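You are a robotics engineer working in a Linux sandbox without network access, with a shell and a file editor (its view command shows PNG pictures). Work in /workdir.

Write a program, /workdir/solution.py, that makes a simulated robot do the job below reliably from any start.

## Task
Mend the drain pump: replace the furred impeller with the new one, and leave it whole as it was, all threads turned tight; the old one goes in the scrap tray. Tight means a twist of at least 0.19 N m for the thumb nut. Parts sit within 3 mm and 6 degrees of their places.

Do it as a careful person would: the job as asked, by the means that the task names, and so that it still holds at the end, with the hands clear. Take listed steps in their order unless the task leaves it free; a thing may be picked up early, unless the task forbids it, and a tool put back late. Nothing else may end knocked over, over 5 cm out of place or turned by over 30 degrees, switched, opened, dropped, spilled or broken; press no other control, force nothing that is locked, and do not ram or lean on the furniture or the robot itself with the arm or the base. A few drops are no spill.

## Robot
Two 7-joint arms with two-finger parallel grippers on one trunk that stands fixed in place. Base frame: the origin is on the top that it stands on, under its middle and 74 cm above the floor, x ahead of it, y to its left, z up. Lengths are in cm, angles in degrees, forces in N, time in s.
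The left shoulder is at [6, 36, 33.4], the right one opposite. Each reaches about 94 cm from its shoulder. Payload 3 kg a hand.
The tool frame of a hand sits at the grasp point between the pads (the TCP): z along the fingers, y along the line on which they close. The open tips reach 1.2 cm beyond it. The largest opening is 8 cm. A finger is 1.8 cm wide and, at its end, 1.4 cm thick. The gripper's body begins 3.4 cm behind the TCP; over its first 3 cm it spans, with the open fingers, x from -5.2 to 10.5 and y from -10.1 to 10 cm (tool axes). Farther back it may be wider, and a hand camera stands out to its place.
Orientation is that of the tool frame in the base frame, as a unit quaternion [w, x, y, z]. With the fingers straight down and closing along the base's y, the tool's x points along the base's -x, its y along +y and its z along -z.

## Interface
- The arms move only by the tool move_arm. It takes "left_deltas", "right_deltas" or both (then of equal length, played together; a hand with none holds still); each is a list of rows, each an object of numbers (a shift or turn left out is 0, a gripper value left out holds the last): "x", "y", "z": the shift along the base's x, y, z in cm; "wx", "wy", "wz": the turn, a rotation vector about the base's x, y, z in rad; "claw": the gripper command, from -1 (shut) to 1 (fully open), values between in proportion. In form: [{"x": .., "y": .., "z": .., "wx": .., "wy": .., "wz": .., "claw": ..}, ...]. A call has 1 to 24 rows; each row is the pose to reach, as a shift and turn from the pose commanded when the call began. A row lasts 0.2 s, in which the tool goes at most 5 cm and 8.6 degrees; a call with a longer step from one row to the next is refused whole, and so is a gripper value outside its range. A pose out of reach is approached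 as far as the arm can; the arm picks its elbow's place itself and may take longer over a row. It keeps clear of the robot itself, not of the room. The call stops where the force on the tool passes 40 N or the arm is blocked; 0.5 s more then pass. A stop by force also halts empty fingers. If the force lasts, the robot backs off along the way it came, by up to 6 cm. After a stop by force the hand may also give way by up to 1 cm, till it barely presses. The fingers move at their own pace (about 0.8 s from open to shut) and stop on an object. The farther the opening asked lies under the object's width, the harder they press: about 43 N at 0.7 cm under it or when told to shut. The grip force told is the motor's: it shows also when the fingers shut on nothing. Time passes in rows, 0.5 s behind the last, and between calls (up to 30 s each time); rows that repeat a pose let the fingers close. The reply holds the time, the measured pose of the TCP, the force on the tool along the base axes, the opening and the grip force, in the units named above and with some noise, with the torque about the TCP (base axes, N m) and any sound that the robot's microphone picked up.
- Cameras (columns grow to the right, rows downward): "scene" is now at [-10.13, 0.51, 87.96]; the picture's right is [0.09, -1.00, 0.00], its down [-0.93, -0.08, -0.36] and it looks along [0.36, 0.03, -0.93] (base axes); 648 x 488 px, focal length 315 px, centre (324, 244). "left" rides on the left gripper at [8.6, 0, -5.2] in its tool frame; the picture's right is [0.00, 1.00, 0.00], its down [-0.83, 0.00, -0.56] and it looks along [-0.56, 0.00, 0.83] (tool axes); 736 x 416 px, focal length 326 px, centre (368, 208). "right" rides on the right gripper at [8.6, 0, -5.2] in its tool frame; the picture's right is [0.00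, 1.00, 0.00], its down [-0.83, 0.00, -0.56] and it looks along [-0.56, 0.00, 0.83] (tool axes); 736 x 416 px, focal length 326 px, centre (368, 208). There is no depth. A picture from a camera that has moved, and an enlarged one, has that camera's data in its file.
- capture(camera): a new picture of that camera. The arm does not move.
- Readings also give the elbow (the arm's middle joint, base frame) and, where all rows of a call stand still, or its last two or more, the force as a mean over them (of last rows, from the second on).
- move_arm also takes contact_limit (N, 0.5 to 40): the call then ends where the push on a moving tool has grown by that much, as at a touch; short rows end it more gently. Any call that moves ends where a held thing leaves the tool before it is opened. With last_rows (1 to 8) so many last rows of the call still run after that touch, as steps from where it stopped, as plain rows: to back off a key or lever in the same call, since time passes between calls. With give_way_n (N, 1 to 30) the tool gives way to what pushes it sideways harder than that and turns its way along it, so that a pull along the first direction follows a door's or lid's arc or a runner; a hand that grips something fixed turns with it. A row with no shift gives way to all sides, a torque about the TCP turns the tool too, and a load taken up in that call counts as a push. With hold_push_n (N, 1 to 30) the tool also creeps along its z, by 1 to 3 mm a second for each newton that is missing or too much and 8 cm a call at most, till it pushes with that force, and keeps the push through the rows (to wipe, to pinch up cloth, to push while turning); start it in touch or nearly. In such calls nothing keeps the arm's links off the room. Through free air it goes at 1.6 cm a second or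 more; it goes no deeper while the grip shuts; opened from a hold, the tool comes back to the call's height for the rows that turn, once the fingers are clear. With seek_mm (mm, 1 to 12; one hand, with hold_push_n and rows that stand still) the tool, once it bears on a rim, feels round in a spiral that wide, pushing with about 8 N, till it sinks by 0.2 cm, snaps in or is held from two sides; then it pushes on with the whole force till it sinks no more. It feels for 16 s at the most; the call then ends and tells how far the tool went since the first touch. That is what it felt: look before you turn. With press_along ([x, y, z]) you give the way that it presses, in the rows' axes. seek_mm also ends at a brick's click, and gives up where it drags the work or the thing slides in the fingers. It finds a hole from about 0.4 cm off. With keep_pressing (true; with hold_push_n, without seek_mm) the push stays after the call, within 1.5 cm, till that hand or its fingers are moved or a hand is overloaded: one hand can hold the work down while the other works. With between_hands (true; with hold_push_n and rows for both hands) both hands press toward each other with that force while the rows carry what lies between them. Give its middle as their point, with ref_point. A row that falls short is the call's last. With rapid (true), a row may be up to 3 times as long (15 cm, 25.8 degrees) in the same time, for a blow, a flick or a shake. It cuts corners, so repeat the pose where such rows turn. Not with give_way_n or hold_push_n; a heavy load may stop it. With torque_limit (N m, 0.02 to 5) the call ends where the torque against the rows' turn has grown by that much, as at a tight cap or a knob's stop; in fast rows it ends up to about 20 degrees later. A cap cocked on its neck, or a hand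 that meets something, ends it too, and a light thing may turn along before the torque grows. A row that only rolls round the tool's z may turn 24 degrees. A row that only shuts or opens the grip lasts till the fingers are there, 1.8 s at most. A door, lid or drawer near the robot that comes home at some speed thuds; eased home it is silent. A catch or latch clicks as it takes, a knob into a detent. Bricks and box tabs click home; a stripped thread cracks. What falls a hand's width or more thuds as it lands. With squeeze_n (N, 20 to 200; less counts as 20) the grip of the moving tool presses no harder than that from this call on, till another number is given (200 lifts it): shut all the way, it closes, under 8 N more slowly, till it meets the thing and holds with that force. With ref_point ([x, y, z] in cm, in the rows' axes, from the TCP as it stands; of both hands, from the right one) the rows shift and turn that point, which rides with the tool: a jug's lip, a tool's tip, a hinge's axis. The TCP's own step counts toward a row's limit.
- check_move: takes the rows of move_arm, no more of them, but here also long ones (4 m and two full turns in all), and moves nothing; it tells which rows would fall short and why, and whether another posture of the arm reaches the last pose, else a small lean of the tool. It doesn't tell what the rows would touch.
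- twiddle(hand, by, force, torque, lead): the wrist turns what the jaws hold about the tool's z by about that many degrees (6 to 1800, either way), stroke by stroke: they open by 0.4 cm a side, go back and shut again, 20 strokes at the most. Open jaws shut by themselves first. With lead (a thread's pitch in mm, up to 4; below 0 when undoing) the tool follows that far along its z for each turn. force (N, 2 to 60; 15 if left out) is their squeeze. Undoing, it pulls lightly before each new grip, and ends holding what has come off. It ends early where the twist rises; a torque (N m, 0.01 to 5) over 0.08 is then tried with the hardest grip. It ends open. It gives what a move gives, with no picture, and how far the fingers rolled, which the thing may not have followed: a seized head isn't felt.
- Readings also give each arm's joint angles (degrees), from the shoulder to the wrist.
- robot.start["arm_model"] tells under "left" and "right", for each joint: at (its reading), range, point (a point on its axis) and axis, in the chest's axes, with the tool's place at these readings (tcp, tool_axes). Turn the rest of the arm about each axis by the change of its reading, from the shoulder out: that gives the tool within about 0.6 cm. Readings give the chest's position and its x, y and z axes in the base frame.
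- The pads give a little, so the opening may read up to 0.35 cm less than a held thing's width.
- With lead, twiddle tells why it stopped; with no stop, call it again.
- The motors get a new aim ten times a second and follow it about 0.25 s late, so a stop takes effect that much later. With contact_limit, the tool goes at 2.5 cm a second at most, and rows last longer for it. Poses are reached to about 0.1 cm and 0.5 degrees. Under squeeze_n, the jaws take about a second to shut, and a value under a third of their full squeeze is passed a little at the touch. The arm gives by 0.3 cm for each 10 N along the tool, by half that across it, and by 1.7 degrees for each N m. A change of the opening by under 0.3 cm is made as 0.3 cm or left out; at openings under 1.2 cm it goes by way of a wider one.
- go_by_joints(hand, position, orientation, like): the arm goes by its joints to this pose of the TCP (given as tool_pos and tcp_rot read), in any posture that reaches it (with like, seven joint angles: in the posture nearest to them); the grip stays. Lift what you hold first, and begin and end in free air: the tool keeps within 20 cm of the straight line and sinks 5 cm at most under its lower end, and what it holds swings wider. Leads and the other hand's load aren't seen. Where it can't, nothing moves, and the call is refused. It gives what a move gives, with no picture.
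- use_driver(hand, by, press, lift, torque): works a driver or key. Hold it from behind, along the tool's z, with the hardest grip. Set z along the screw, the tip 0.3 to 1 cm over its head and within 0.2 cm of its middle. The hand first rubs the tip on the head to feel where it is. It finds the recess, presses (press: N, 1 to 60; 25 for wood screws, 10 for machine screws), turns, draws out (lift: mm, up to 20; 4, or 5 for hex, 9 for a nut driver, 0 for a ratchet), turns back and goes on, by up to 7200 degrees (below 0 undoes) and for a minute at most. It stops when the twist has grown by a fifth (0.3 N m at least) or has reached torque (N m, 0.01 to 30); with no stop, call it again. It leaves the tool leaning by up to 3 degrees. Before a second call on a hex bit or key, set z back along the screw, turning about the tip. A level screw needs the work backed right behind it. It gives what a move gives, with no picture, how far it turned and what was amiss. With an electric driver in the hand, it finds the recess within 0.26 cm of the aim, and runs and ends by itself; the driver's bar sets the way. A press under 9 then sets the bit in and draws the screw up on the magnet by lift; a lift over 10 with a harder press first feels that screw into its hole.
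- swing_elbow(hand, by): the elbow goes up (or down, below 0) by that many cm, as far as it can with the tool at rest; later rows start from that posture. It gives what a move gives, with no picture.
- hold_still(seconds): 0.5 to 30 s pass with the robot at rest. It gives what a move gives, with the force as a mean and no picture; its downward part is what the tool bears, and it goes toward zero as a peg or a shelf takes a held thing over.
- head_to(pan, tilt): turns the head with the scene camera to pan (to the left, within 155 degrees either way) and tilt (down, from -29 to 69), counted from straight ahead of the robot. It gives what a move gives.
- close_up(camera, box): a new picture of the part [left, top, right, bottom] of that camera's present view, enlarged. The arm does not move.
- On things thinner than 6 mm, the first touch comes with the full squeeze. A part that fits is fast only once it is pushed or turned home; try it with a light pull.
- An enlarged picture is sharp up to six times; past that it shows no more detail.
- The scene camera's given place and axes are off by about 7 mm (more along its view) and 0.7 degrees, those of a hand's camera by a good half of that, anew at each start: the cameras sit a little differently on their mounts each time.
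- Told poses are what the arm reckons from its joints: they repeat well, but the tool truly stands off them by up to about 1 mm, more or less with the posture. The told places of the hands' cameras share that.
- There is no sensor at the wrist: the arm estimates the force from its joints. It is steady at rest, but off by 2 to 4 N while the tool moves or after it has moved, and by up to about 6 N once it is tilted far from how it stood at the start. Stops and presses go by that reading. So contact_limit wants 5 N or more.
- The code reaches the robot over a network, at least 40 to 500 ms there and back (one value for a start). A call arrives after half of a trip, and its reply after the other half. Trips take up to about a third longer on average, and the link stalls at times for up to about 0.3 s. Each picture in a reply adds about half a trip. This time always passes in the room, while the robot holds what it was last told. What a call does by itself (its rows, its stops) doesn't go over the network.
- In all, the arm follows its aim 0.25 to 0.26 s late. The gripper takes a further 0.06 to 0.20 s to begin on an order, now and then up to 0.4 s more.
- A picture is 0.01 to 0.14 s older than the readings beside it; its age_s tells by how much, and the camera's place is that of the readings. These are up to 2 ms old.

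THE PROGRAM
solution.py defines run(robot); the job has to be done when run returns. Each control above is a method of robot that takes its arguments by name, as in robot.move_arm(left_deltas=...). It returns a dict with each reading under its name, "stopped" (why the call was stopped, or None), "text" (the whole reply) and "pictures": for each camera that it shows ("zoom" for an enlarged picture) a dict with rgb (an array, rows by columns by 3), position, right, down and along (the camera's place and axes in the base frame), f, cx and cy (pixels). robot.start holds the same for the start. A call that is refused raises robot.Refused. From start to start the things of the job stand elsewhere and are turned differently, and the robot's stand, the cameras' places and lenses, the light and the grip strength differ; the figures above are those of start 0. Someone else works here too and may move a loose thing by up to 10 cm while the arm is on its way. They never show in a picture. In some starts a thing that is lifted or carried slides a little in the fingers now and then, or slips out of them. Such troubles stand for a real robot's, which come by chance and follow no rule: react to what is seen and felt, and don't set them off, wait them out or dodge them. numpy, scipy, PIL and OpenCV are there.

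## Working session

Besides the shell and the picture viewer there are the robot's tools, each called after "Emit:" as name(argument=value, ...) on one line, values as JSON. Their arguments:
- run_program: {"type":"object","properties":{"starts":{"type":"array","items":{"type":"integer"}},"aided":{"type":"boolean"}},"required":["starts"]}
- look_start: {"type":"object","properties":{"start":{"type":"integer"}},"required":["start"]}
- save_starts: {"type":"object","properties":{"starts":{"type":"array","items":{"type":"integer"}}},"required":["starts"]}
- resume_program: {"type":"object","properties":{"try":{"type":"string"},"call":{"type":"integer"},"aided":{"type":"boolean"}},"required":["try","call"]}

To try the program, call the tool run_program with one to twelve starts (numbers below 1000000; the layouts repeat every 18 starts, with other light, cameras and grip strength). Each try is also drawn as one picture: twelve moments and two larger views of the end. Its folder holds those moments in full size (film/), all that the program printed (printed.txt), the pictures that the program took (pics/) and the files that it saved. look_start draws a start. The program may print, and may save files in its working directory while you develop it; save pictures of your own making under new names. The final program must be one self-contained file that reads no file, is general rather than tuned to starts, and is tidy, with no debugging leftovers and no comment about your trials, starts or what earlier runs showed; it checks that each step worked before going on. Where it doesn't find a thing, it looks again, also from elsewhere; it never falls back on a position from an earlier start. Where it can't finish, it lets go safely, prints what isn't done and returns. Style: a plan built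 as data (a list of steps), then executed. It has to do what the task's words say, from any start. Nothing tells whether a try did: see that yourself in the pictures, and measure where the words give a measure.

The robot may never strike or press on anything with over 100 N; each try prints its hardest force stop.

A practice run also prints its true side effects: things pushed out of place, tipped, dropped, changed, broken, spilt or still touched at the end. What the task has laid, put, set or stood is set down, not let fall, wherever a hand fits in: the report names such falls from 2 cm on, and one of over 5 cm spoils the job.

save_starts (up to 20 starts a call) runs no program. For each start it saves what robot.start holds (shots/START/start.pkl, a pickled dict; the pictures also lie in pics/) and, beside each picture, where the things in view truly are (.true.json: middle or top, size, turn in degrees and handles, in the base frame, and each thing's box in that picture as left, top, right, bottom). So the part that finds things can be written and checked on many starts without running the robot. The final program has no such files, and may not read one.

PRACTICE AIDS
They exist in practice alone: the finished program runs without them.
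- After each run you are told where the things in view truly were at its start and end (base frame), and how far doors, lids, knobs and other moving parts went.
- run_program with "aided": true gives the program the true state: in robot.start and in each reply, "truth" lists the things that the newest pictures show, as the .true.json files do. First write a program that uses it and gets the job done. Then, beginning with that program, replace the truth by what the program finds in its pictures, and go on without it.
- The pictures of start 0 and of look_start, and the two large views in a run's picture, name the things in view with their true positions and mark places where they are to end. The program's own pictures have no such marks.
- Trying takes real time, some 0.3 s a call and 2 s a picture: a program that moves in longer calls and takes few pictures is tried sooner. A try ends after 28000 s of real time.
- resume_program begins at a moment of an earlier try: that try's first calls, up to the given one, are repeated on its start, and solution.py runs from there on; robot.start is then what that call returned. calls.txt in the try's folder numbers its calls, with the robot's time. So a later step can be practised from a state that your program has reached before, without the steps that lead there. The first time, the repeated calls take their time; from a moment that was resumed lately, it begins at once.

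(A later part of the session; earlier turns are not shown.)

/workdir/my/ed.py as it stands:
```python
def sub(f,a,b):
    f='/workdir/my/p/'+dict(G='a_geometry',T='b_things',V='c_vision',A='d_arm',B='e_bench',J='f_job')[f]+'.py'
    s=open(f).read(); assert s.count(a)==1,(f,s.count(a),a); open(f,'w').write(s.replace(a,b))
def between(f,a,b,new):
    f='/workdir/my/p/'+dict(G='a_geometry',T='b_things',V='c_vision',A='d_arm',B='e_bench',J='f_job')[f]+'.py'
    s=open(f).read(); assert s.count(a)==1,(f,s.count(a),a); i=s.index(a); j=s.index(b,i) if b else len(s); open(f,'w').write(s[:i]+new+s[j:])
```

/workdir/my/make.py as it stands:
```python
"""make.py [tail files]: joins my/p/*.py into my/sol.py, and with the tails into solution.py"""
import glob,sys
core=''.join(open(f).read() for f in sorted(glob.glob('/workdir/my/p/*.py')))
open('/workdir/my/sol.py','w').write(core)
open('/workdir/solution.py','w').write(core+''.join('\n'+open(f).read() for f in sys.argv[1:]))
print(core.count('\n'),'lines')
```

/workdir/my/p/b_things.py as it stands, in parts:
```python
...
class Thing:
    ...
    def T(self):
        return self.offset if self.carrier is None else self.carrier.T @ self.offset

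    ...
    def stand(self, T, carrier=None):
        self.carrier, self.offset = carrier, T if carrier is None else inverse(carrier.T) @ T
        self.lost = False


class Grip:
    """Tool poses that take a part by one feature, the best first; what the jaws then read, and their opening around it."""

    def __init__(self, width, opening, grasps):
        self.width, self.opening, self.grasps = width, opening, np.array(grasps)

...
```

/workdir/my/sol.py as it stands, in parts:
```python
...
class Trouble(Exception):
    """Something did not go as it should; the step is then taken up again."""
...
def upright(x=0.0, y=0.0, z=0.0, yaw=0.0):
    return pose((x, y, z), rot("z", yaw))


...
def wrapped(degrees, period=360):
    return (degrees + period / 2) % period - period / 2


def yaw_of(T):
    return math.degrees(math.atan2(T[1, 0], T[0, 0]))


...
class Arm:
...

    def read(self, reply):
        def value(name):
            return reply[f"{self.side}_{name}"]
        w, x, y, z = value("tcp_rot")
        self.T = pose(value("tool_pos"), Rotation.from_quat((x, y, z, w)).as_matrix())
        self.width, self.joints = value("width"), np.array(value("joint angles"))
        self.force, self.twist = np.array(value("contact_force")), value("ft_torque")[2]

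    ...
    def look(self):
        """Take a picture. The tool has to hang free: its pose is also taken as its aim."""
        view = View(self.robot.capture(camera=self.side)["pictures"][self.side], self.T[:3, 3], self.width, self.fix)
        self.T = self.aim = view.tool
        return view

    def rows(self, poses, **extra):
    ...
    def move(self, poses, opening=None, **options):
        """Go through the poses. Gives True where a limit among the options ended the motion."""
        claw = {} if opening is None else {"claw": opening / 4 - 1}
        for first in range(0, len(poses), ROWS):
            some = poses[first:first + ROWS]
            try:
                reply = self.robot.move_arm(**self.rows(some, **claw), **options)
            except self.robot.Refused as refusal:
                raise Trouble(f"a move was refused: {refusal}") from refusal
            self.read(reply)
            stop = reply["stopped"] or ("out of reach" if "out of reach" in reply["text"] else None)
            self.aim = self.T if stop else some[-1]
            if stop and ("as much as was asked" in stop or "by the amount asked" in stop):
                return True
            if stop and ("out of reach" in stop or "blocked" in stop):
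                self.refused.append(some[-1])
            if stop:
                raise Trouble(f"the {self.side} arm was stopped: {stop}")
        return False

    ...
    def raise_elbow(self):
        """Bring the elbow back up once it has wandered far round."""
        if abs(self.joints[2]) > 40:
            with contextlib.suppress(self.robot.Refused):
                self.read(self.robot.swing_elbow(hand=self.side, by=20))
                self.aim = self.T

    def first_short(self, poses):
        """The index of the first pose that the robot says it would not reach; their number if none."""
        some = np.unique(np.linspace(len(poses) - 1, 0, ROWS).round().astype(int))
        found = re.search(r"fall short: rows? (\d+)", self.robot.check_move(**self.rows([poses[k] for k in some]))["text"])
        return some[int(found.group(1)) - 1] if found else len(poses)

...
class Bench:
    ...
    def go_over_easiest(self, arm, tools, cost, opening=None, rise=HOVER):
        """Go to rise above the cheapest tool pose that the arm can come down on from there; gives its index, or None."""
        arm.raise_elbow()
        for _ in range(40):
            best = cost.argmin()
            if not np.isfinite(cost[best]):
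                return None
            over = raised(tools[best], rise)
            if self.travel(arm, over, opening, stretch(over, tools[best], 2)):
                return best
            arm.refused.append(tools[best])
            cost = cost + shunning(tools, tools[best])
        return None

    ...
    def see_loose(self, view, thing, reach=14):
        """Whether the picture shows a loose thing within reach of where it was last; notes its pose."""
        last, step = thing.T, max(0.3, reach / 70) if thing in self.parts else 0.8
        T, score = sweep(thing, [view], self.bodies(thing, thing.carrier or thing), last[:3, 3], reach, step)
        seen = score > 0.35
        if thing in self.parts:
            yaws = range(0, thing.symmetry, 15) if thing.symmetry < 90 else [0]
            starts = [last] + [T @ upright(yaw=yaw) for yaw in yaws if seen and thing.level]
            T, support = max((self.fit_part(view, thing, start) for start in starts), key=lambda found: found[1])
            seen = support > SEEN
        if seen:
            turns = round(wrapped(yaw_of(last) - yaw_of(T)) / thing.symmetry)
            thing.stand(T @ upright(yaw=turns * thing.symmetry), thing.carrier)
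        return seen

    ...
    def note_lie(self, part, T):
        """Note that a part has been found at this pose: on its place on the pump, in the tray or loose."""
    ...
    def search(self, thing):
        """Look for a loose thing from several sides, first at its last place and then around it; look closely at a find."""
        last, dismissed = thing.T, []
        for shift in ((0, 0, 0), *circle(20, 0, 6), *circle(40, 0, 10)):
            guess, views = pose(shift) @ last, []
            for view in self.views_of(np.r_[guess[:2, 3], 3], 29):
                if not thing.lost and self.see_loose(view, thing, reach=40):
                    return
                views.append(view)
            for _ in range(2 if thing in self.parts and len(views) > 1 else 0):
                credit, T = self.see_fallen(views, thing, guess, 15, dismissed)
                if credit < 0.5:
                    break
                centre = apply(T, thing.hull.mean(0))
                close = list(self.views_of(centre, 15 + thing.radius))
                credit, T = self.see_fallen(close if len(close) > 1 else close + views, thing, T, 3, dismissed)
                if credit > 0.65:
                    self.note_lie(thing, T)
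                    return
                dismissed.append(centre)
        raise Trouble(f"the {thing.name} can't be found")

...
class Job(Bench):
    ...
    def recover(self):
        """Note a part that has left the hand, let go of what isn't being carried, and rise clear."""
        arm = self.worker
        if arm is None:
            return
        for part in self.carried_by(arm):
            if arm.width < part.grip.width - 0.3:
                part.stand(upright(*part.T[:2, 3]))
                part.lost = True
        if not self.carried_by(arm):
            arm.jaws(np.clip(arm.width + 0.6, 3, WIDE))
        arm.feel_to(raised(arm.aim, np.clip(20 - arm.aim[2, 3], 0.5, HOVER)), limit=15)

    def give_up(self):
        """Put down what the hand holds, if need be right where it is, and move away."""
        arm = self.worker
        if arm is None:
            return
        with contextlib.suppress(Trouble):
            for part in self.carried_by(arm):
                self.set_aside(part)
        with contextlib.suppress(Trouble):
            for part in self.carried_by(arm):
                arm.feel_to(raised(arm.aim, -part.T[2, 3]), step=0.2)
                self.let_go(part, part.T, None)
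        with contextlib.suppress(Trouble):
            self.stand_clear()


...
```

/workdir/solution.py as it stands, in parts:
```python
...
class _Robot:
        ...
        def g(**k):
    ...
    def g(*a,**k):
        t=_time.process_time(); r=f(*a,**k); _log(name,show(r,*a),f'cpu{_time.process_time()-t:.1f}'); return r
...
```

```bash
cd /workdir; for s in 113 62 149; do echo "== $s"; grep -n "passed its limit" runs/050_start$s/log.txt | head -1 | cut -d: -f1 | while read n; do sed -n "$((n-9)),$((n+8))p" runs/050_start$s/log.txt | grep -v "best_fit\|sweep" | cut -c1-190; done; done
```

```text
== 113
[361 597s] bring_over new impeller pump None cpu0.0
[363 609s]   mv l 24  [37.75, 20.16, 36.0] F [-0.5, 0.1, 0.7] Tz -0.07 w 1.36 g 51.3 j [43, -35, -2, -71] e 64  
[364 612s]   mv l 14  [48.69, 30.1, 8.89] F [-0.1, 0.8, 2.5] Tz 0.11 w 1.36 g 51.1 j [28, 11, -20, -46] e 63  
[365 612s]   pic
[365 612s] check_hold new impeller askew=False (-1.43 0.02 2.54 y102.9 l149.3) cpu0.0
[365 612s] bring_over new impeller None ('(48.81 30.12 0.00 y-60.0 l0.0)', array([-135.,   31.,   -0.])) cpu3.3
[366 615s]   mv l 7 {'contact_limit': 6} [48.8, 30.12, 5.68] F [2.6, 0.0, -1.2] Tz 0.4 w 1.36 g 50.8 j [32, 18, -23, -36] e 61  
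[367 619s]   mv l 17 {'contact_limit': 6} [48.71, 30.06, 2.95] F [2.3, -0.6, -0.6] Tz 0.15 w 1.36 g 51.2 j [31, 24, -22, -28] e 59 row 16 (left hand): the force on the tool changed by as muc
[368 620s]   mv l 1  [48.7, 30.07, 2.92] F [1.03, -0.59, 2.12] Tz -0.08 w 2.98 g 0.0 j [31, 24, -22, -28] e 59 row 1 (left hand): the force on the tool passed its limit at 40 N (the readings
[368 620s] !!!! TROUBLE the left arm was stopped: stopped in row 1 (left hand): the force on the tool passed its limit at 40 N (the readings are from after the stop); the commanded pose is n
[369 621s]   mv l 1  [48.7, 30.07, 2.91] F [1.1, 2.48, 0.91] Tz -0.06 w 3.6 g 0.1 j [31, 24, -22, -28] e 59  
[370 624s]   mv l 12 {'contact_limit': 15} [48.68, 30.07, 9.01] F [1.8, 1.3, -0.6] Tz -0.04 w 3.6 g 0.0 j [31, 11, -22, -45] e 63  
[370 624s] ==== press_on new impeller
[372 627s]   mv l 7  [48.83, 30.09, 8.71] F [0.9, 1.6, 0.3] Tz 0.17 w 2.98 g 0.0 j [5, 11, 2, -111] e 63  
[372 627s] go_over new impeller ('left', 0, array([-120.,   -0.,    0.]), 0) cpu0.2
[373 627s]   pic
== 62
[396 778s]   mv r 3  [33.82, -8.26, 7.46] F [1.1, -0.2, -1.6] Tz -0.18 w 2.41 g 46.9 j [32, 9, 11, -26] e 63  
[398 781s]   mv r 11  [31.01, 11.58, 18.62] F [-1.3, 0.5, -1.7] Tz -0.13 w 2.41 g 46.5 j [40, 11, 23, -38] e 63  
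[399 781s]   pic
[399 781s] check_hold left nut askew=False (-0.01 -0.01 1.54 y-104.4 l179.7) cpu0.0
[399 781s] refresh_pump (30.95 6.99 0.01 y-0.2 l0.0) cpu0.1
[399 781s] bring_over left nut pump ('(30.96 11.60 11.11 y29.8 l0.0)', array([105.,  -0.,   0.])) cpu0.2
[400 784s]   mv r 7 {'contact_limit': 6} [31.01, 11.55, 15.32] F [-0.4, 0.2, -0.1] Tz 0.12 w 2.41 g 46.7 j [40, 15, 22, -37] e 62  
[401 787s]   mv r 14 {'contact_limit': 6} [30.97, 11.63, 13.43] F [0.8, -2.5, -0.6] Tz 0.07 w 2.41 g 46.7 j [41, 17, 21, -35] e 61 row 13 (right hand): the force on the tool passed its limit
[401 787s] !!!! TROUBLE the right arm was stopped: stopped in row 13 (right hand): the force on the tool passed its limit at 40 N (the readings are from after the stop); the commanded pose i
[402 790s]   mv r 12 {'contact_limit': 15} [30.97, 11.62, 19.53] F [-0.6, -0.3, -1.8] Tz -0.05 w 2.41 g 46.5 j [39, 10, 24, -39] e 63  
[402 790s] ==== screw_on left nut
[404 791s]   mv r 3  [30.97, 11.64, 18.74] F [-1.0, -0.9, -0.3] Tz 0.04 w 2.41 g 47.2 j [39, 11, 23, -38] e 63  
[405 791s]   pic
[405 791s] check_hold left nut askew=False (0.01 0.00 1.57 y-105.0 l179.7) cpu0.0
== 149
[447 788s] refresh_pump (12.75 -2.85 -0.02 y-44.9 l0.0) cpu0.1
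[447 788s] bring_over left nut pump None cpu0.2
[449 795s]   mv l 9  [30.81, -5.8, 7.47] F [0.4, 0.0, -1.0] Tz -0.08 w 2.39 g 49.8 j [36, 20, 21, -2] e 60  
[450 795s]   pic
[450 795s] check_hold left nut askew=True (-0.04 0.00 1.50 y-104.9 l179.9) cpu0.0
[450 795s] bring_over left nut None ('(30.75 -5.85 -0.00 y-150.0 l0.0)', array([-75.,   0.,  -0.])) cpu0.9
[451 797s]   mv l 7 {'contact_limit': 6} [30.7, -5.86, 4.23] F [0.6, 0.1, -0.5] Tz -0.01 w 2.39 g 50.2 j [38, 25, 18, 0] e 59  
[452 801s]   mv l 15 {'contact_limit': 6} [30.7, -5.8, 1.43] F [1.0, -0.1, -0.4] Tz -0.05 w 2.39 g 49.5 j [42, 30, 14, 3] e 57 row 15 (left hand): the force on the tool passed its limit at 4
[452 801s] !!!! TROUBLE the left arm was stopped: stopped in row 15 (left hand): the force on the tool passed its limit at 40 N (the readings are from after the stop); the commanded pose is 
[453 804s]   mv l 12 {'contact_limit': 15} [30.72, -5.76, 7.45] F [0.4, 0.2, -1.9] Tz -0.26 w 2.39 g 50.4 j [36, 20, 21, -2] e 60  
[453 804s] ==== screw_on left nut
[453 804s] bring_over left nut pump None cpu0.0
[455 809s]   mv l 3  [30.81, -5.81, 7.52] F [0.3, 0.1, -1.9] Tz -0.28 w 2.39 g 50.0 j [36, 20, 21, -3] e 60  
[456 809s]   pic
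[456 809s] check_hold left nut askew=True (-0.05 0.01 1.50 y-105.5 l179.5) cpu0.0
```

```bash
cd /workdir
for s in 62 63; do echo "== $s"; grep "clamp plate" runs/050_start$s/log.txt | grep -v "best_fit\|sweep" | cut -c1-170; done
```

```text
== 62
[169 367s] ==== take_off clamp plate
[171 372s] go_over clamp plate ('right', 0, array([90., -0.,  0.]), 0) cpu0.1
[172 372s] see_on_pump clamp plate True (31.09 7.06 10.71 y0.2 l0.0) cpu0.1
[181 389s] check_hold clamp plate askew=False (-0.03 -0.01 1.87 y-89.8 l179.4) cpu0.0
[181 389s] bring_over clamp plate None ('(30.98 30.98 0.00 y-30.0 l0.0)', array([60.,  1., -0.])) cpu0.4
[186 399s] see_loose clamp plate True (30.95 30.96 -0.01 y-30.1 l0.0) cpu0.5
[327 644s] ==== seat clamp plate
[330 648s] go_over clamp plate ('right', 0, array([60.,  0.,  0.]), 0) cpu0.1
[331 648s] see_loose clamp plate True (30.97 30.96 -0.02 y-30.0 l0.0) cpu1.8
[340 664s] check_hold clamp plate askew=True (-0.06 -0.00 2.35 y-90.2 l179.6) cpu0.8
[340 664s] bring_over clamp plate pump None cpu1.0
[344 673s] check_hold clamp plate askew=True (-0.07 -0.01 2.35 y-90.0 l179.7) cpu0.0
[344 673s] bring_over clamp plate None ('(30.97 27.97 0.00 y-30.0 l0.0)', array([60.,  0., -0.])) cpu0.6
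[359 699s] see_fallen clamp plate reach15 0.93 (30.87 27.98 -0.05 y149.8 l0.0) TRUE [] cpu10.3
[369 726s] see_fallen clamp plate reach3 0.97 (30.91 28.00 -0.06 y149.8 l0.0) TRUE [] cpu3.8
[369 726s] note_lie clamp plate (30.91 28.00 0.00 y149.8 l0.0) on None cpu0.0
[372 738s] go_over clamp plate ('right', 0, array([240.,  -0.,   0.]), 0) cpu0.1
[373 738s] see_loose clamp plate True (30.89 27.97 -0.01 y149.8 l0.0) cpu1.7
[382 756s] check_hold clamp plate askew=False (0.08 -0.03 1.83 y-90.0 l179.8) cpu0.2
[382 756s] bring_over clamp plate pump ('(31.00 6.98 10.71 y-0.2 l0.0)', array([90., -0., -0.])) cpu0.4
[387 764s] see_on_pump clamp plate True (30.93 6.93 10.69 y-0.1 l0.1) cpu0.1
== 63
[173 362s] ==== take_off clamp plate
[176 370s] go_over clamp plate ('right', 0, array([90., -0.,  0.]), 0) cpu0.1
[177 370s] see_on_pump clamp plate True (31.06 7.03 10.69 y0.2 l0.0) cpu0.1
[187 387s] check_hold clamp plate askew=True (-0.10 -0.01 2.30 y-90.2 l179.5) cpu0.2
[187 387s] bring_over clamp plate None ('(39.97 -17.04 0.00 y-60.0 l0.0)', array([30.,  0.,  0.])) cpu1.0
[204 415s] see_fallen clamp plate reach15 0.88 (39.93 -17.11 -0.03 y119.7 l0.0) TRUE [] cpu39.5
[217 465s] see_fallen clamp plate reach3 0.90 (39.91 -17.09 -0.06 y119.7 l0.0) TRUE [] cpu3.9
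[217 465s] note_lie clamp plate (39.91 -17.09 0.00 y119.7 l0.0) on None cpu0.0
[330 640s] ==== seat clamp plate
[332 645s] go_over clamp plate ('right', 0, array([210.,  -0.,   0.]), 0) cpu0.1
[333 645s] see_loose clamp plate True (39.95 -17.11 -0.01 y119.8 l0.0) cpu1.7
[342 661s] check_hold clamp plate askew=True (-0.08 0.01 2.44 y-90.1 l179.3) cpu0.3
[342 661s] bring_over clamp plate pump None cpu0.6
[345 669s] check_hold clamp plate askew=True (-0.10 0.00 2.41 y-90.1 l179.5) cpu0.0
[345 669s] bring_over clamp plate None ('(33.99 27.93 0.00 y30.0 l0.0)', array([120.,   0.,  -0.])) cpu0.8
[359 693s] see_fallen clamp plate reach15 0.87 (34.00 27.96 -0.03 y30.0 l0.0) TRUE [] cpu42.6
[369 739s] see_fallen clamp plate reach3 0.93 (34.01 27.94 -0.07 y30.2 l0.0) TRUE [] cpu3.8
[369 739s] note_lie clamp plate (34.01 27.94 0.00 y30.2 l0.0) on None cpu0.0
[371 748s] go_over clamp plate ('right', 0, array([120.,  -0.,   0.]), 0) cpu0.1
[372 748s] see_loose clamp plate True (34.01 27.97 -0.01 y29.7 l0.0) cpu1.8
[381 763s] check_hold clamp plate askew=False (-0.00 0.01 1.83 y-90.4 l179.4) cpu0.0
[381 763s] bring_over clamp plate pump ('(30.98 6.97 10.68 y-0.0 l0.0)', array([90.,  1., -0.])) cpu0.2
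[386 772s] see_on_pump clamp plate True (30.99 7.01 10.69 y0.4 l0.1) cpu0.1
```

```bash
cd /workdir && ls runs/050_start62 | grep -v "^st" | head; grep -ho "passed its limit at [0-9]* N" runs/0[345]*/log.txt | sort | uniq -c; grep -l "passed its limit" runs/0[45]*/log.txt | wc -l; ls -d runs/0[45]*/ | wc -l; for f in $(grep -l "passed its limit" runs/039*/log.txt runs/04[0-2]*/log.txt); do grep -H "mv.*passed its limit" $f | cut -c6-175; done
```

```text
calls.txt
film
film.png
log.txt
pics
printed.txt
solution.py
      2 passed its limit at 103 N
     15 passed its limit at 40 N
      2 passed its limit at 44 N
      2 passed its limit at 53 N
      2 passed its limit at 57 N
      2 passed its limit at 62 N
5
44
041_start39/log.txt:[341 729s]   mv r 17 {'contact_limit': 6} [26.14, 6.95, 12.18] F [0.1, -0.9, 0.4] Tz 0.22 w 2.55 g 43.9 j [32, 12, 31, -61] e 63 row 16 (right hand): 
042_start60/log.txt:[290 587s]   mv r 6 {'hold_push_n': 30} [21.08, -2.95, 10.14] F [-2.35, -4.32, 26.61] Tz 0.05 w 1.4 g 37.8 j [-4, 0, 70, -84] e 65 row 6 (right hand):
```

View /workdir/runs/050_start149/film.png

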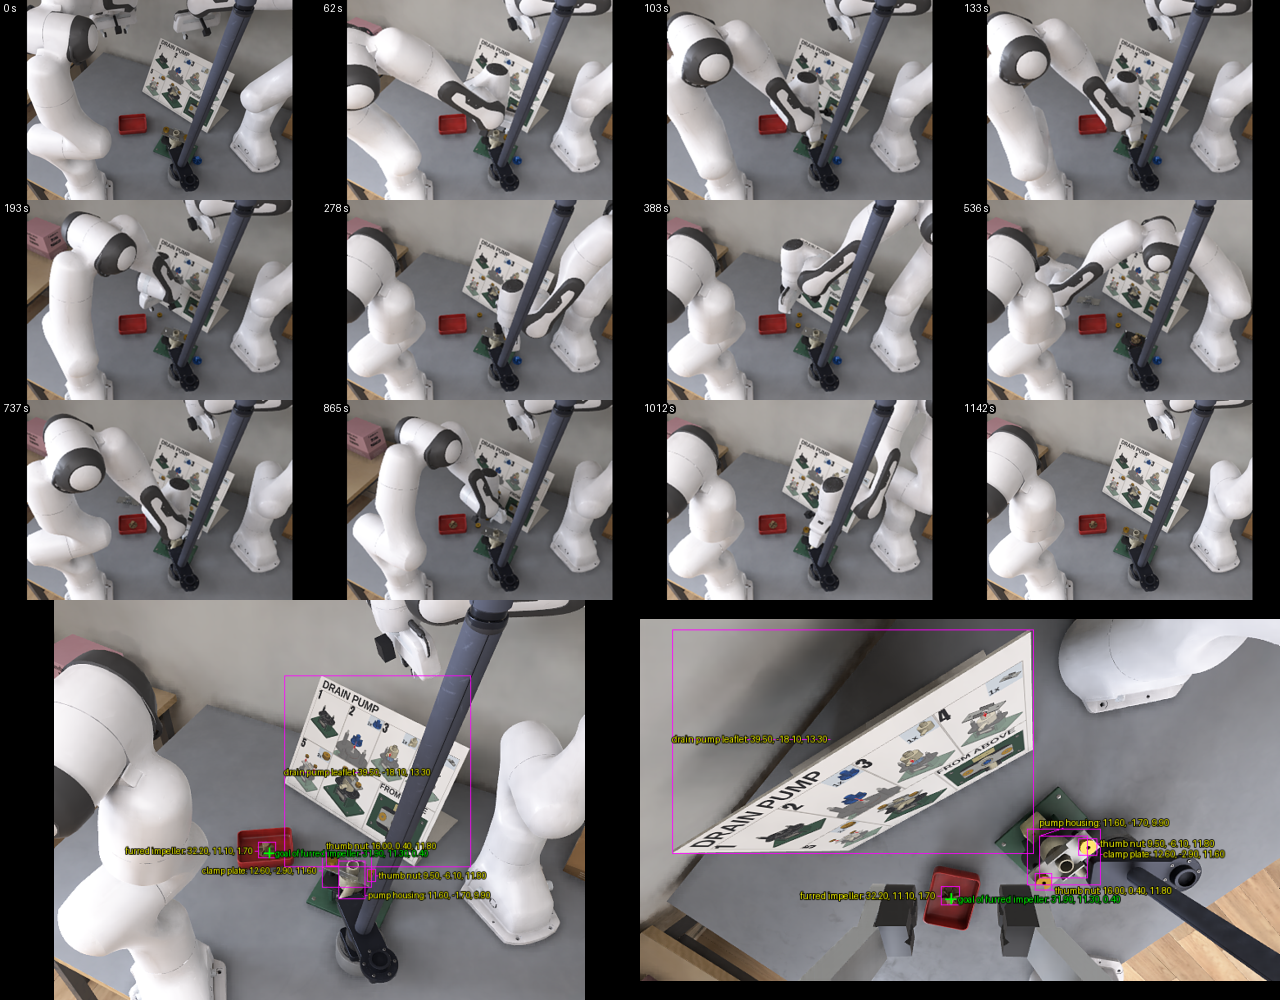

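```bash
cd /workdir && grep -H "passed its limit at \(44\|53\|57\|62\) N" runs/0[345]*/log.txt | grep " mv " | cut -c6-200; grep -H "passed its limit at \(44\|53\|57\|62\) N" runs/0[345]*/log.txt | cut -c6-120; cat > /tmp/e5.py <<'EOF'
import sys; sys.path.insert(0,'/workdir/my')
from ed import *
sub('T','''        self.lost = False


class Grip''','''        self.lost = False

    def least_turned(self, T):
        """Of the poses that look the same as T, the one that is turned least from where the thing was."""
        return T @ upright(yaw=self.symmetry * round(wrapped(yaw_of(self.T) - yaw_of(T)) / self.symmetry))


class Grip''')
sub('B','''            turns = round(wrapped(yaw_of(last) - yaw_of(T)) / thing.symmetry)
            thing.stand(T @ upright(yaw=turns * thing.symmetry), thing.carrier)
''','''            thing.stand(thing.least_turned(T), thing.carrier)
''')
sub('B','''                    self.note_lie(thing, T)
''','''                    self.note_lie(thing, thing.least_turned(T))
''')
sub('J','''                part.stand(upright(*part.T[:2, 3]))
''','''                part.stand(upright(*part.T[:2, 3], 0, yaw_of(part.T)))
''')
EOF
python3 /tmp/e5.py; python3 my/make.py
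```

```text
035_start6/log.txt:[302 1068s]   mv r 24  [24.69, -1.51, 16.86] F [0.4, -1.8, 1.7] Tz -0.02 w 8.0 g 0.1 j [129, -27, -74, 4] e 63 row 21 (left hand): the force on the tool passed its limit at 53 
035_start6/log.txt:[595 1264s]   mv r 14  [14.68, -13.76, 23.5] F [-0.4, 1.1, 2.7] Tz -0.01 w 8.0 g 0.1 j [70, -38, -16, 37] e 63 row 13 (left hand): the force on the tool passed its limit at 62 
035_start6/log.txt:[611 1325s]   mv r 14  [14.38, -14.81, 23.62] F [0.5, -0.8, 2.0] Tz 0.04 w 8.0 g 0.2 j [60, -41, -8, 36] e 63 row 14 (left hand): the force on the tool passed its limit at 57 N
035_start6/log.txt:[632 1393s]   mv r 15  [20.83, -7.91, 22.72] F [0.6, -2.3, 0.4] Tz -0.02 w 8.0 g 0.0 j [89, -26, -29, 10] e 65 row 9 (right hand): the force on the tool passed its limit at 44 
035_start6/log.txt:[302 1068s]   mv r 24  [24.69, -1.51, 16.86] F [0.4, -1.8, 1.7] Tz -0.02 w 8.0 g 0.1 j [129, -27
035_start6/log.txt:[302 1068s] !!!! TROUBLE the right arm was stopped: stopped in row 21 (left hand): the force on 
035_start6/log.txt:[595 1264s]   mv r 14  [14.68, -13.76, 23.5] F [-0.4, 1.1, 2.7] Tz -0.01 w 8.0 g 0.1 j [70, -38,
035_start6/log.txt:[595 1264s] !!!! TROUBLE the right arm was stopped: stopped in row 13 (left hand): the force on 
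035_start6/log.txt:[611 1325s]   mv r 14  [14.38, -14.81, 23.62] F [0.5, -0.8, 2.0] Tz 0.04 w 8.0 g 0.2 j [60, -41,
035_start6/log.txt:[611 1325s] !!!! TROUBLE the right arm was stopped: stopped in row 14 (left hand): the force on 
035_start6/log.txt:[632 1393s]   mv r 15  [20.83, -7.91, 22.72] F [0.6, -2.3, 0.4] Tz -0.02 w 8.0 g 0.0 j [89, -26,
035_start6/log.txt:[632 1393s] !!!! TROUBLE the right arm was stopped: stopped in row 9 (right hand): the force on 
1741 lines
```

```bash
cd /workdir && cat > /tmp/e6.py <<'EOF'
import sys; sys.path.insert(0,'/workdir/my')
from ed import *
sub('A','''    def read(self, reply):
''','''    def ask(self, control, **arguments):
        try:
            return getattr(self.robot, control)(**arguments)
        except self.robot.Refused as refusal:
            raise Trouble(f"{control} was refused: {refusal}") from refusal

    def read(self, reply):
''')
sub('A','''self.robot.capture(camera=self.side)''','''self.ask("capture", camera=self.side)''')
sub('A','''            try:
                reply = self.robot.move_arm(**self.rows(some, **claw), **options)
            except self.robot.Refused as refusal:
                raise Trouble(f"a move was refused: {refusal}") from refusal
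''','''            reply = self.ask("move_arm", **self.rows(some, **claw), **options)
''')
sub('A','''            with contextlib.suppress(self.robot.Refused):
                self.read(self.robot.swing_elbow(hand=self.side, by=20))
''','''            with contextlib.suppress(Trouble):
                self.read(self.ask("swing_elbow", hand=self.side, by=20))
''')
sub('A','''self.robot.check_move(**self.rows([poses[k] for k in some]))["text"])''','''self.ask("check_move", **self.rows([poses[k] for k in some]))["text"])''')
sub('B','''            best = cost.argmin()
            if not np.isfinite(cost[best]):
                return None
            over''','''            if not np.isfinite(cost).any():
                return None
            best = cost.argmin()
            over''')
EOF
python3 /tmp/e6.py; python3 my/make.py; awk 'length>130{print FNR": "length}' solution.py; cmp solution.py my/sol.py && python3 -c "
import runpy; g=runpy.run_path('solution.py'); print(len(g['PLAN']))"; grep -n "self.robot\." solution.py; grep -n "open(\|pickle\|truth\|start [0-9]\|trial\|debug" solution.py; tail -5 solution.py; md5sum solution.py; cp solution.py my/final_candidate.py
```

```text
1744 lines
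14
696:        except self.robot.Refused as refusal:
        if not attempt(job, step):
            job.give_up()
            print("Not done:", ", ".join(map(title, PLAN[done:])))
            return
    print("The pump is mended.")
05e83c97d6ef5fc59157c5d70295eebe  solution.py
```

Emit:
run_program(starts=[72,73,75,76,79,81,83,84,85,87,88,89])

```text
start 72: the program ran to its end; ended at 602 s after 289 calls; force stops 0; side effects: none; picture: runs/051_start72/film.png
truly, at the start (base frame, cm): new impeller middle [27.7, -6.1, 1.3], turned -73.0 degrees; pump housing middle [24.4, 7.0, 9.9], turned -90.0 degrees; clamp plate middle [26.0, 7.0, 11.6], turned -90.0 degrees; thumb nut middle [26.0, 11.6, 11.8], turned -90.0 degrees; thumb nut middle [26.0, 2.4, 11.8], turned -90.0 degrees; scrap tray top [17.4, 22.6, 0.4], turned -74.0 degrees; pump spares box middle [59.0, -43.0, 6.0], turned -99.0 degrees; drain pump leaflet middle [48.5, 3.0, 13.3], turned -82.0 degrees
truly, at the end (base frame, cm): new impeller middle [27.7, -6.1, 1.3], turned -73.0 degrees; pump housing middle [24.4, 7.0, 9.9], turned -90.0 degrees; clamp plate middle [26.1, 7.1, 11.6], turned -90.0 degrees; thumb nut middle [34.8, -8.0, 0.7], turned 100.0 degrees; thumb nut middle [37.2, 9.6, 1.1], turned 5.0 degrees; furred impeller middle [26.0, 7.0, 9.0], turned -90.0 degrees; scrap tray top [17.4, 22.6, 0.4], turned -74.0 degrees
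unscrew right nut: the right arm was stopped: stopped in row 8 (right hand): the held thing left the tool; the commanded pose is now the measured one
unscrew right nut: the right nut is out of the hands' reach
unscrew right nut: the right nut is out of the hands' reach
unscrew right nut: the right nut is out of the hands' reach
unscrew right nut: the right nut is out of the hands' reach
unscrew right nut: the right nut is out of the hands' reach
unscrew right nut: the right nut is out of the hands' reach
Not done: unscrew right nut, take off clamp plate, take off pump housing, look at scrap tray, scrap furred impeller, look at new impeller, press on new impeller, seat pump housing, seat clamp plate, screw on left nut, screw on right nut, stand clear

start 73: the program ran to its end; ended at 918 s after 446 calls; force stops 0; side effects: none; picture: runs/051_start73/film.png
truly, at the start (base frame, cm): new impeller middle [19.0, 18.6, 1.3], turned -126.0 degrees; pump housing middle [24.4, 2.0, 9.9], turned -90.0 degrees; clamp plate middle [26.0, 2.0, 11.6], turned -90.0 degrees; thumb nut middle [26.0, 6.6, 11.8], turned -90.0 degrees; thumb nut middle [26.0, -2.6, 11.8], turned -90.0 degrees; scrap tray top [36.2, 20.7, 0.4], turned -129.0 degrees; drain pump leaflet middle [58.0, 2.8, 13.3], turned -97.0 degrees; scrap tray middle [36.2, 20.7, 1.5], turned -129.0 degrees
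truly, at the end (base frame, cm): new impeller middle [26.0, 2.0, 9.0], turned -89.0 degrees; pump housing middle [24.4, 2.0, 9.9], turned -90.0 degrees; clamp plate middle [26.0, 1.9, 11.6], turned -90.0 degrees; thumb nut middle [26.0, 6.6, 11.8], turned -107.0 degrees; thumb nut middle [26.0, -2.6, 11.8], turned -169.0 degrees; furred impeller middle [36.6, 20.5, 1.7], turned -76.0 degrees; scrap tray top [36.2, 20.7, 0.4], turned -129.0 degrees
The pump is mended.

start 75: the program ran to its end; ended at 853 s after 462 calls; force stops 1, the hardest at 46 N; side effects: none; picture: runs/051_start75/film.png
truly, at the start (base frame, cm): new impeller middle [12.0, 16.5, 1.3], turned -49.0 degrees; pump housing middle [24.4, 7.0, 9.9], turned -90.0 degrees; clamp plate middle [26.0, 7.0, 11.6], turned -90.0 degrees; thumb nut middle [26.0, 11.6, 11.8], turned -90.0 degrees; thumb nut middle [26.0, 2.4, 11.8], turned -90.0 degrees; scrap tray top [28.7, 30.9, 0.4], turned 162.0 degrees; drain pump leaflet middle [48.8, 17.2, 13.3], turned -90.0 degrees; scrap tray middle [28.7, 30.9, 1.5], turned 162.0 degrees
truly, at the end (base frame, cm): new impeller middle [26.0, 7.0, 9.0], turned -31.0 degrees; pump housing middle [24.4, 7.0, 9.9], turned -90.0 degrees; clamp plate middle [25.9, 7.0, 11.6], turned -90.0 degrees; thumb nut middle [26.0, 11.6, 11.8], turned -134.0 degrees; thumb nut middle [26.0, 2.4, 11.8], turned -121.0 degrees; furred impeller middle [29.2, 31.0, 1.7], turned -49.0 degrees; scrap tray top [28.7, 30.9, 0.4], turned 162.0 degrees
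take off clamp plate: the right arm was stopped: stopped in row 17 (right hand): the force on the tool passed its limit at 46 N (the readings are from after the stop); the commanded pose is now the measured one
The pump is mended.

start 76: the program ran to its end; ended at 1115 s after 513 calls; force stops 0; side effects: none; picture: runs/051_start76/film.png
truly, at the start (base frame, cm): new impeller middle [19.5, 17.2, 1.3], turned -96.0 degrees; pump housing middle [29.4, 2.0, 9.9], turned -90.0 degrees; clamp plate middle [31.0, 2.0, 11.6], turned -90.0 degrees; thumb nut middle [31.0, 6.6, 11.8], turned -90.0 degrees; thumb nut middle [31.0, -2.6, 11.8], turned -90.0 degrees; scrap tray top [43.7, 22.5, 0.4], turned -6.0 degrees; drain pump leaflet middle [54.7, -8.5, 13.3], turned -73.0 degrees; scrap tray middle [43.7, 22.5, 1.5], turned -6.0 degrees
truly, at the end (base frame, cm): pump housing middle [29.4, 2.0, 9.9], turned -90.0 degrees; clamp plate middle [31.0, 1.9, 11.6], turned -91.0 degrees; thumb nut middle [31.0, 6.6, 11.8], turned 84.0 degrees; thumb nut middle [31.0, -2.6, 11.8], turned -128.0 degrees; furred impeller middle [41.7, 22.3, 1.7], turned -5.0 degrees; scrap tray top [43.7, 22.5, 0.4], turned -6.0 degrees
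The pump is mended.

start 79: the program ran to its end; ended at 952 s after 509 calls; force stops 0; side effects: none; picture: runs/051_start79/film.png
truly, at the start (base frame, cm): new impeller middle [34.5, 4.3, 1.3], turned -129.0 degrees; pump housing middle [29.4, 17.0, 9.9], turned -90.0 degrees; clamp plate middle [31.0, 17.0, 11.6], turned -90.0 degrees; thumb nut middle [31.0, 21.6, 11.8], turned -90.0 degrees; thumb nut middle [31.0, 12.4, 11.8], turned -90.0 degrees; scrap tray top [26.6, 34.2, 0.4], turned -91.0 degrees; drain pump leaflet middle [50.0, 10.1, 13.3], turned -95.0 degrees
truly, at the end (base frame, cm): new impeller middle [31.0, 17.0, 9.0], turned 30.0 degrees; pump housing middle [29.4, 17.0, 9.9], turned -90.0 degrees; clamp plate middle [31.1, 16.9, 11.6], turned -90.0 degrees; thumb nut middle [31.0, 21.6, 11.8], turned -126.0 degrees; thumb nut middle [31.0, 12.4, 11.8], turned 179.0 degrees; furred impeller middle [28.1, 34.1, 1.7], turned -36.0 degrees; scrap tray top [26.6, 34.2, 0.4], turned -91.0 degrees
The pump is mended.

start 81: the program ran to its end; ended at 1066 s after 536 calls; force stops 0; side effects: none; picture: runs/051_start81/film.png
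truly, at the start (base frame, cm): new impeller middle [35.3, 18.1, 1.3], turned -10.0 degrees; pump housing middle [29.4, 7.0, 9.9], turned -90.0 degrees; clamp plate middle [31.0, 7.0, 11.6], turned -90.0 degrees; thumb nut middle [31.0, 11.6, 11.8], turned -90.0 degrees; thumb nut middle [31.0, 2.4, 11.8], turned -90.0 degrees; furred impeller middle [31.0, 7.0, 9.0], turned -90.0 degrees; scrap tray top [17.2, 13.9, 0.4], turned 113.0 degrees; drain pump leaflet middle [56.9, 19.4, 13.3], turned -78.0 degrees
truly, at the end (base frame, cm): new impeller middle [31.0, 7.0, 9.0], turned -90.0 degrees; pump housing middle [29.4, 7.0, 9.9], turned -90.0 degrees; clamp plate middle [31.1, 6.9, 11.6], turned -90.0 degrees; thumb nut middle [31.0, 11.6, 11.8], turned 131.0 degrees; thumb nut middle [31.0, 2.4, 11.8], turned -166.0 degrees; furred impeller middle [17.6, 13.4, 1.7], turned -68.0 degrees; scrap tray top [17.2, 13.9, 0.4], turned 113.0 degrees
The pump is mended.

start 83: the program ran to its end; ended at 1013 s after 538 calls; force stops 0; side effects: none; picture: runs/051_start83/film.png
truly, at the start (base frame, cm): new impeller middle [22.9, 22.9, 1.3], turned -39.0 degrees; pump housing middle [29.4, 7.0, 9.9], turned -90.0 degrees; clamp plate middle [31.0, 7.0, 11.6], turned -90.0 degrees; thumb nut middle [31.0, 11.6, 11.8], turned -90.0 degrees; thumb nut middle [31.0, 2.4, 11.8], turned -90.0 degrees; scrap tray top [42.6, 19.6, 0.4], turned 45.0 degrees; drain pump leaflet middle [66.1, 12.4, 13.3], turned -92.0 degrees; scrap tray middle [42.6, 19.6, 1.5], turned 45.0 degrees
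truly, at the end (base frame, cm): new impeller middle [31.0, 7.0, 9.0], turned -90.0 degrees; pump housing middle [29.4, 7.0, 9.9], turned -90.0 degrees; clamp plate middle [31.1, 6.9, 11.6], turned -90.0 degrees; thumb nut middle [31.0, 11.6, 11.8], turned -148.0 degrees; thumb nut middle [31.0, 2.4, 11.8], turned -179.0 degrees; furred impeller middle [43.0, 19.4, 1.7], turned -75.0 degrees; scrap tray top [42.6, 19.6, 0.4], turned 45.0 degrees
screw on right nut: the right nut doesn't sit in its place
screw on right nut: the right nut isn't seen on the pump
The pump is mended.

start 84: the program ran to its end; ended at 1148 s after 511 calls; force stops 0; side effects: none; picture: runs/051_start84/film.png
truly, at the start (base frame, cm): new impeller middle [34.0, 4.4, 1.3], turned -56.0 degrees; pump housing middle [24.4, 2.0, 9.9], turned -90.0 degrees; clamp plate middle [26.0, 2.0, 11.6], turned -90.0 degrees; thumb nut middle [26.0, 6.6, 11.8], turned -90.0 degrees; thumb nut middle [26.0, -2.6, 11.8], turned -90.0 degrees; scrap tray top [18.8, 16.7, 0.4], turned -120.0 degrees; drain pump leaflet middle [55.3, 8.4, 13.3], turned -87.0 degrees
truly, at the end (base frame, cm): new impeller middle [26.0, 2.0, 9.0], turned -150.0 degrees; pump housing middle [24.4, 2.0, 9.9], turned -90.0 degrees; clamp plate middle [26.0, 1.9, 11.6], turned -90.0 degrees; thumb nut middle [26.0, 6.6, 11.8], turned -5.0 degrees; thumb nut middle [26.0, -2.6, 11.8], turned -81.0 degrees; scrap tray top [18.8, 16.7, 0.4], turned -120.0 degrees
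screw on left nut: the right arm was stopped: stopped in row 5 (right hand): the held thing left the tool; the commanded pose is now the measured one
The pump is mended.

start 85: the program ran to its end; ended at 916 s after 486 calls; force stops 0; side effects: none; picture: runs/051_start85/film.png
truly, at the start (base frame, cm): new impeller middle [34.2, 0.8, 1.3], turned 38.0 degrees; pump housing middle [24.4, 2.0, 9.9], turned -90.0 degrees; clamp plate middle [26.0, 2.0, 11.6], turned -90.0 degrees; thumb nut middle [26.0, 6.6, 11.8], turned -90.0 degrees; thumb nut middle [26.0, -2.6, 11.8], turned -90.0 degrees; furred impeller middle [26.0, 2.0, 9.0], turned -90.0 degrees; scrap tray top [27.4, 19.7, 0.4], turned 53.0 degrees; drain pump leaflet middle [57.3, 7.9, 13.3], turned -97.0 degrees
truly, at the end (base frame, cm): new impeller middle [26.0, 2.0, 9.0], turned -29.0 degrees; pump housing middle [24.4, 2.0, 9.9], turned -90.0 degrees; clamp plate middle [26.0, 1.9, 11.6], turned -89.0 degrees; thumb nut middle [26.0, 6.6, 11.8], turned -20.0 degrees; thumb nut middle [26.0, -2.6, 11.8], turned -177.0 degrees; furred impeller middle [27.8, 19.2, 1.7], turned -68.0 degrees; scrap tray top [27.4, 19.7, 0.4], turned 53.0 degrees
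seat clamp plate: the clamp plate catches on the way down
The pump is mended.

start 87: the program ran to its end; ended at 983 s after 754 calls; force stops 0; side effects: none; picture: runs/051_start87/film.png
truly, at the start (base frame, cm): pump housing middle [24.4, 2.0, 9.9], turned -90.0 degrees; clamp plate middle [26.0, 2.0, 11.6], turned -90.0 degrees; thumb nut middle [26.0, 6.6, 11.8], turned -90.0 degrees; thumb nut middle [26.0, -2.6, 11.8], turned -90.0 degrees; scrap tray top [36.6, 21.2, 0.4], turned -95.0 degrees; drain pump leaflet middle [56.8, 11.1, 13.3], turned -84.0 degrees; scrap tray middle [36.6, 21.2, 1.5], turned -95.0 degrees
truly, at the end (base frame, cm): new impeller middle [26.0, 2.0, 9.0], turned 91.0 degrees; pump housing middle [24.4, 2.0, 9.9], turned -90.0 degrees; clamp plate middle [26.0, 1.9, 11.6], turned -90.0 degrees; thumb nut middle [26.0, 6.6, 11.8], turned -105.0 degrees; thumb nut middle [26.0, -2.6, 11.8], turned -156.0 degrees; furred impeller middle [36.7, 21.2, 1.7], turned -36.0 degrees; scrap tray top [36.6, 21.2, 0.4], turned -95.0 degrees
The pump is mended.

start 88: the program ran to its end; ended at 860 s after 468 calls; force stops 0; side effects: none; picture: runs/051_start88/film.png
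truly, at the start (base frame, cm): new impeller middle [28.7, 23.1, 1.3], turned -160.0 degrees; pump housing middle [29.4, 7.0, 9.9], turned -90.0 degrees; clamp plate middle [31.0, 7.0, 11.6], turned -90.0 degrees; thumb nut middle [31.0, 11.6, 11.8], turned -90.0 degrees; thumb nut middle [31.0, 2.4, 11.8], turned -90.0 degrees; scrap tray top [15.9, 15.1, 0.4], turned 127.0 degrees; drain pump leaflet middle [58.2, -5.1, 13.3], turned -73.0 degrees
truly, at the end (base frame, cm): new impeller middle [31.0, 7.0, 9.0], turned -90.0 degrees; pump housing middle [29.4, 7.0, 9.9], turned -90.0 degrees; clamp plate middle [31.0, 6.9, 11.6], turned -89.0 degrees; thumb nut middle [31.0, 11.6, 11.8], turned -151.0 degrees; thumb nut middle [31.0, 2.4, 11.8], turned -152.0 degrees; furred impeller middle [16.0, 15.0, 1.7], turned -81.0 degrees; scrap tray top [15.9, 15.1, 0.4], turned 127.0 degrees
seat clamp plate: the clamp plate catches on the way down
The pump is mended.

start 89: the program ran to its end; ended at 1029 s after 466 calls; force stops 0; side effects: none; picture: runs/051_start89/film.png
truly, at the start (base frame, cm): new impeller middle [43.0, 19.3, 1.3], turned 76.0 degrees; pump housing middle [29.4, 2.0, 9.9], turned -90.0 degrees; clamp plate middle [31.0, 2.0, 11.6], turned -90.0 degrees; thumb nut middle [31.0, 6.6, 11.8], turned -90.0 degrees; thumb nut middle [31.0, -2.6, 11.8], turned -90.0 degrees; furred impeller middle [31.0, 2.0, 9.0], turned -90.0 degrees; scrap tray top [36.4, 34.0, 0.4], turned -122.0 degrees; drain pump leaflet middle [61.3, -7.6, 13.3], turned -87.0 degrees; scrap tray middle [36.4, 34.0, 1.5], turned -122.0 degrees; pump spares box middle [64.0, -48.0, 6.0], turned -99.0 degrees
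truly, at the end (base frame, cm): new impeller middle [31.0, 2.0, 9.0], turned 90.0 degrees; pump housing middle [29.4, 2.0, 9.9], turned -90.0 degrees; clamp plate middle [30.9, 1.9, 11.6], turned -90.0 degrees; thumb nut middle [31.0, 6.6, 11.8], turned -117.0 degrees; thumb nut middle [31.0, -2.6, 11.8], turned 30.0 degrees; furred impeller middle [35.2, 31.2, 1.7], turned -92.0 degrees; scrap tray top [36.4, 34.0, 0.4], turned -122.0 degrees
take off pump housing: the right arm was stopped: stopped in row 5 (right hand): the held thing left the tool; the commanded pose is now the measured one
seat pump housing: the right arm was stopped: stopped in row 3 (right hand): the held thing left the tool; the commanded pose is now the measured one
The pump is mended.
```

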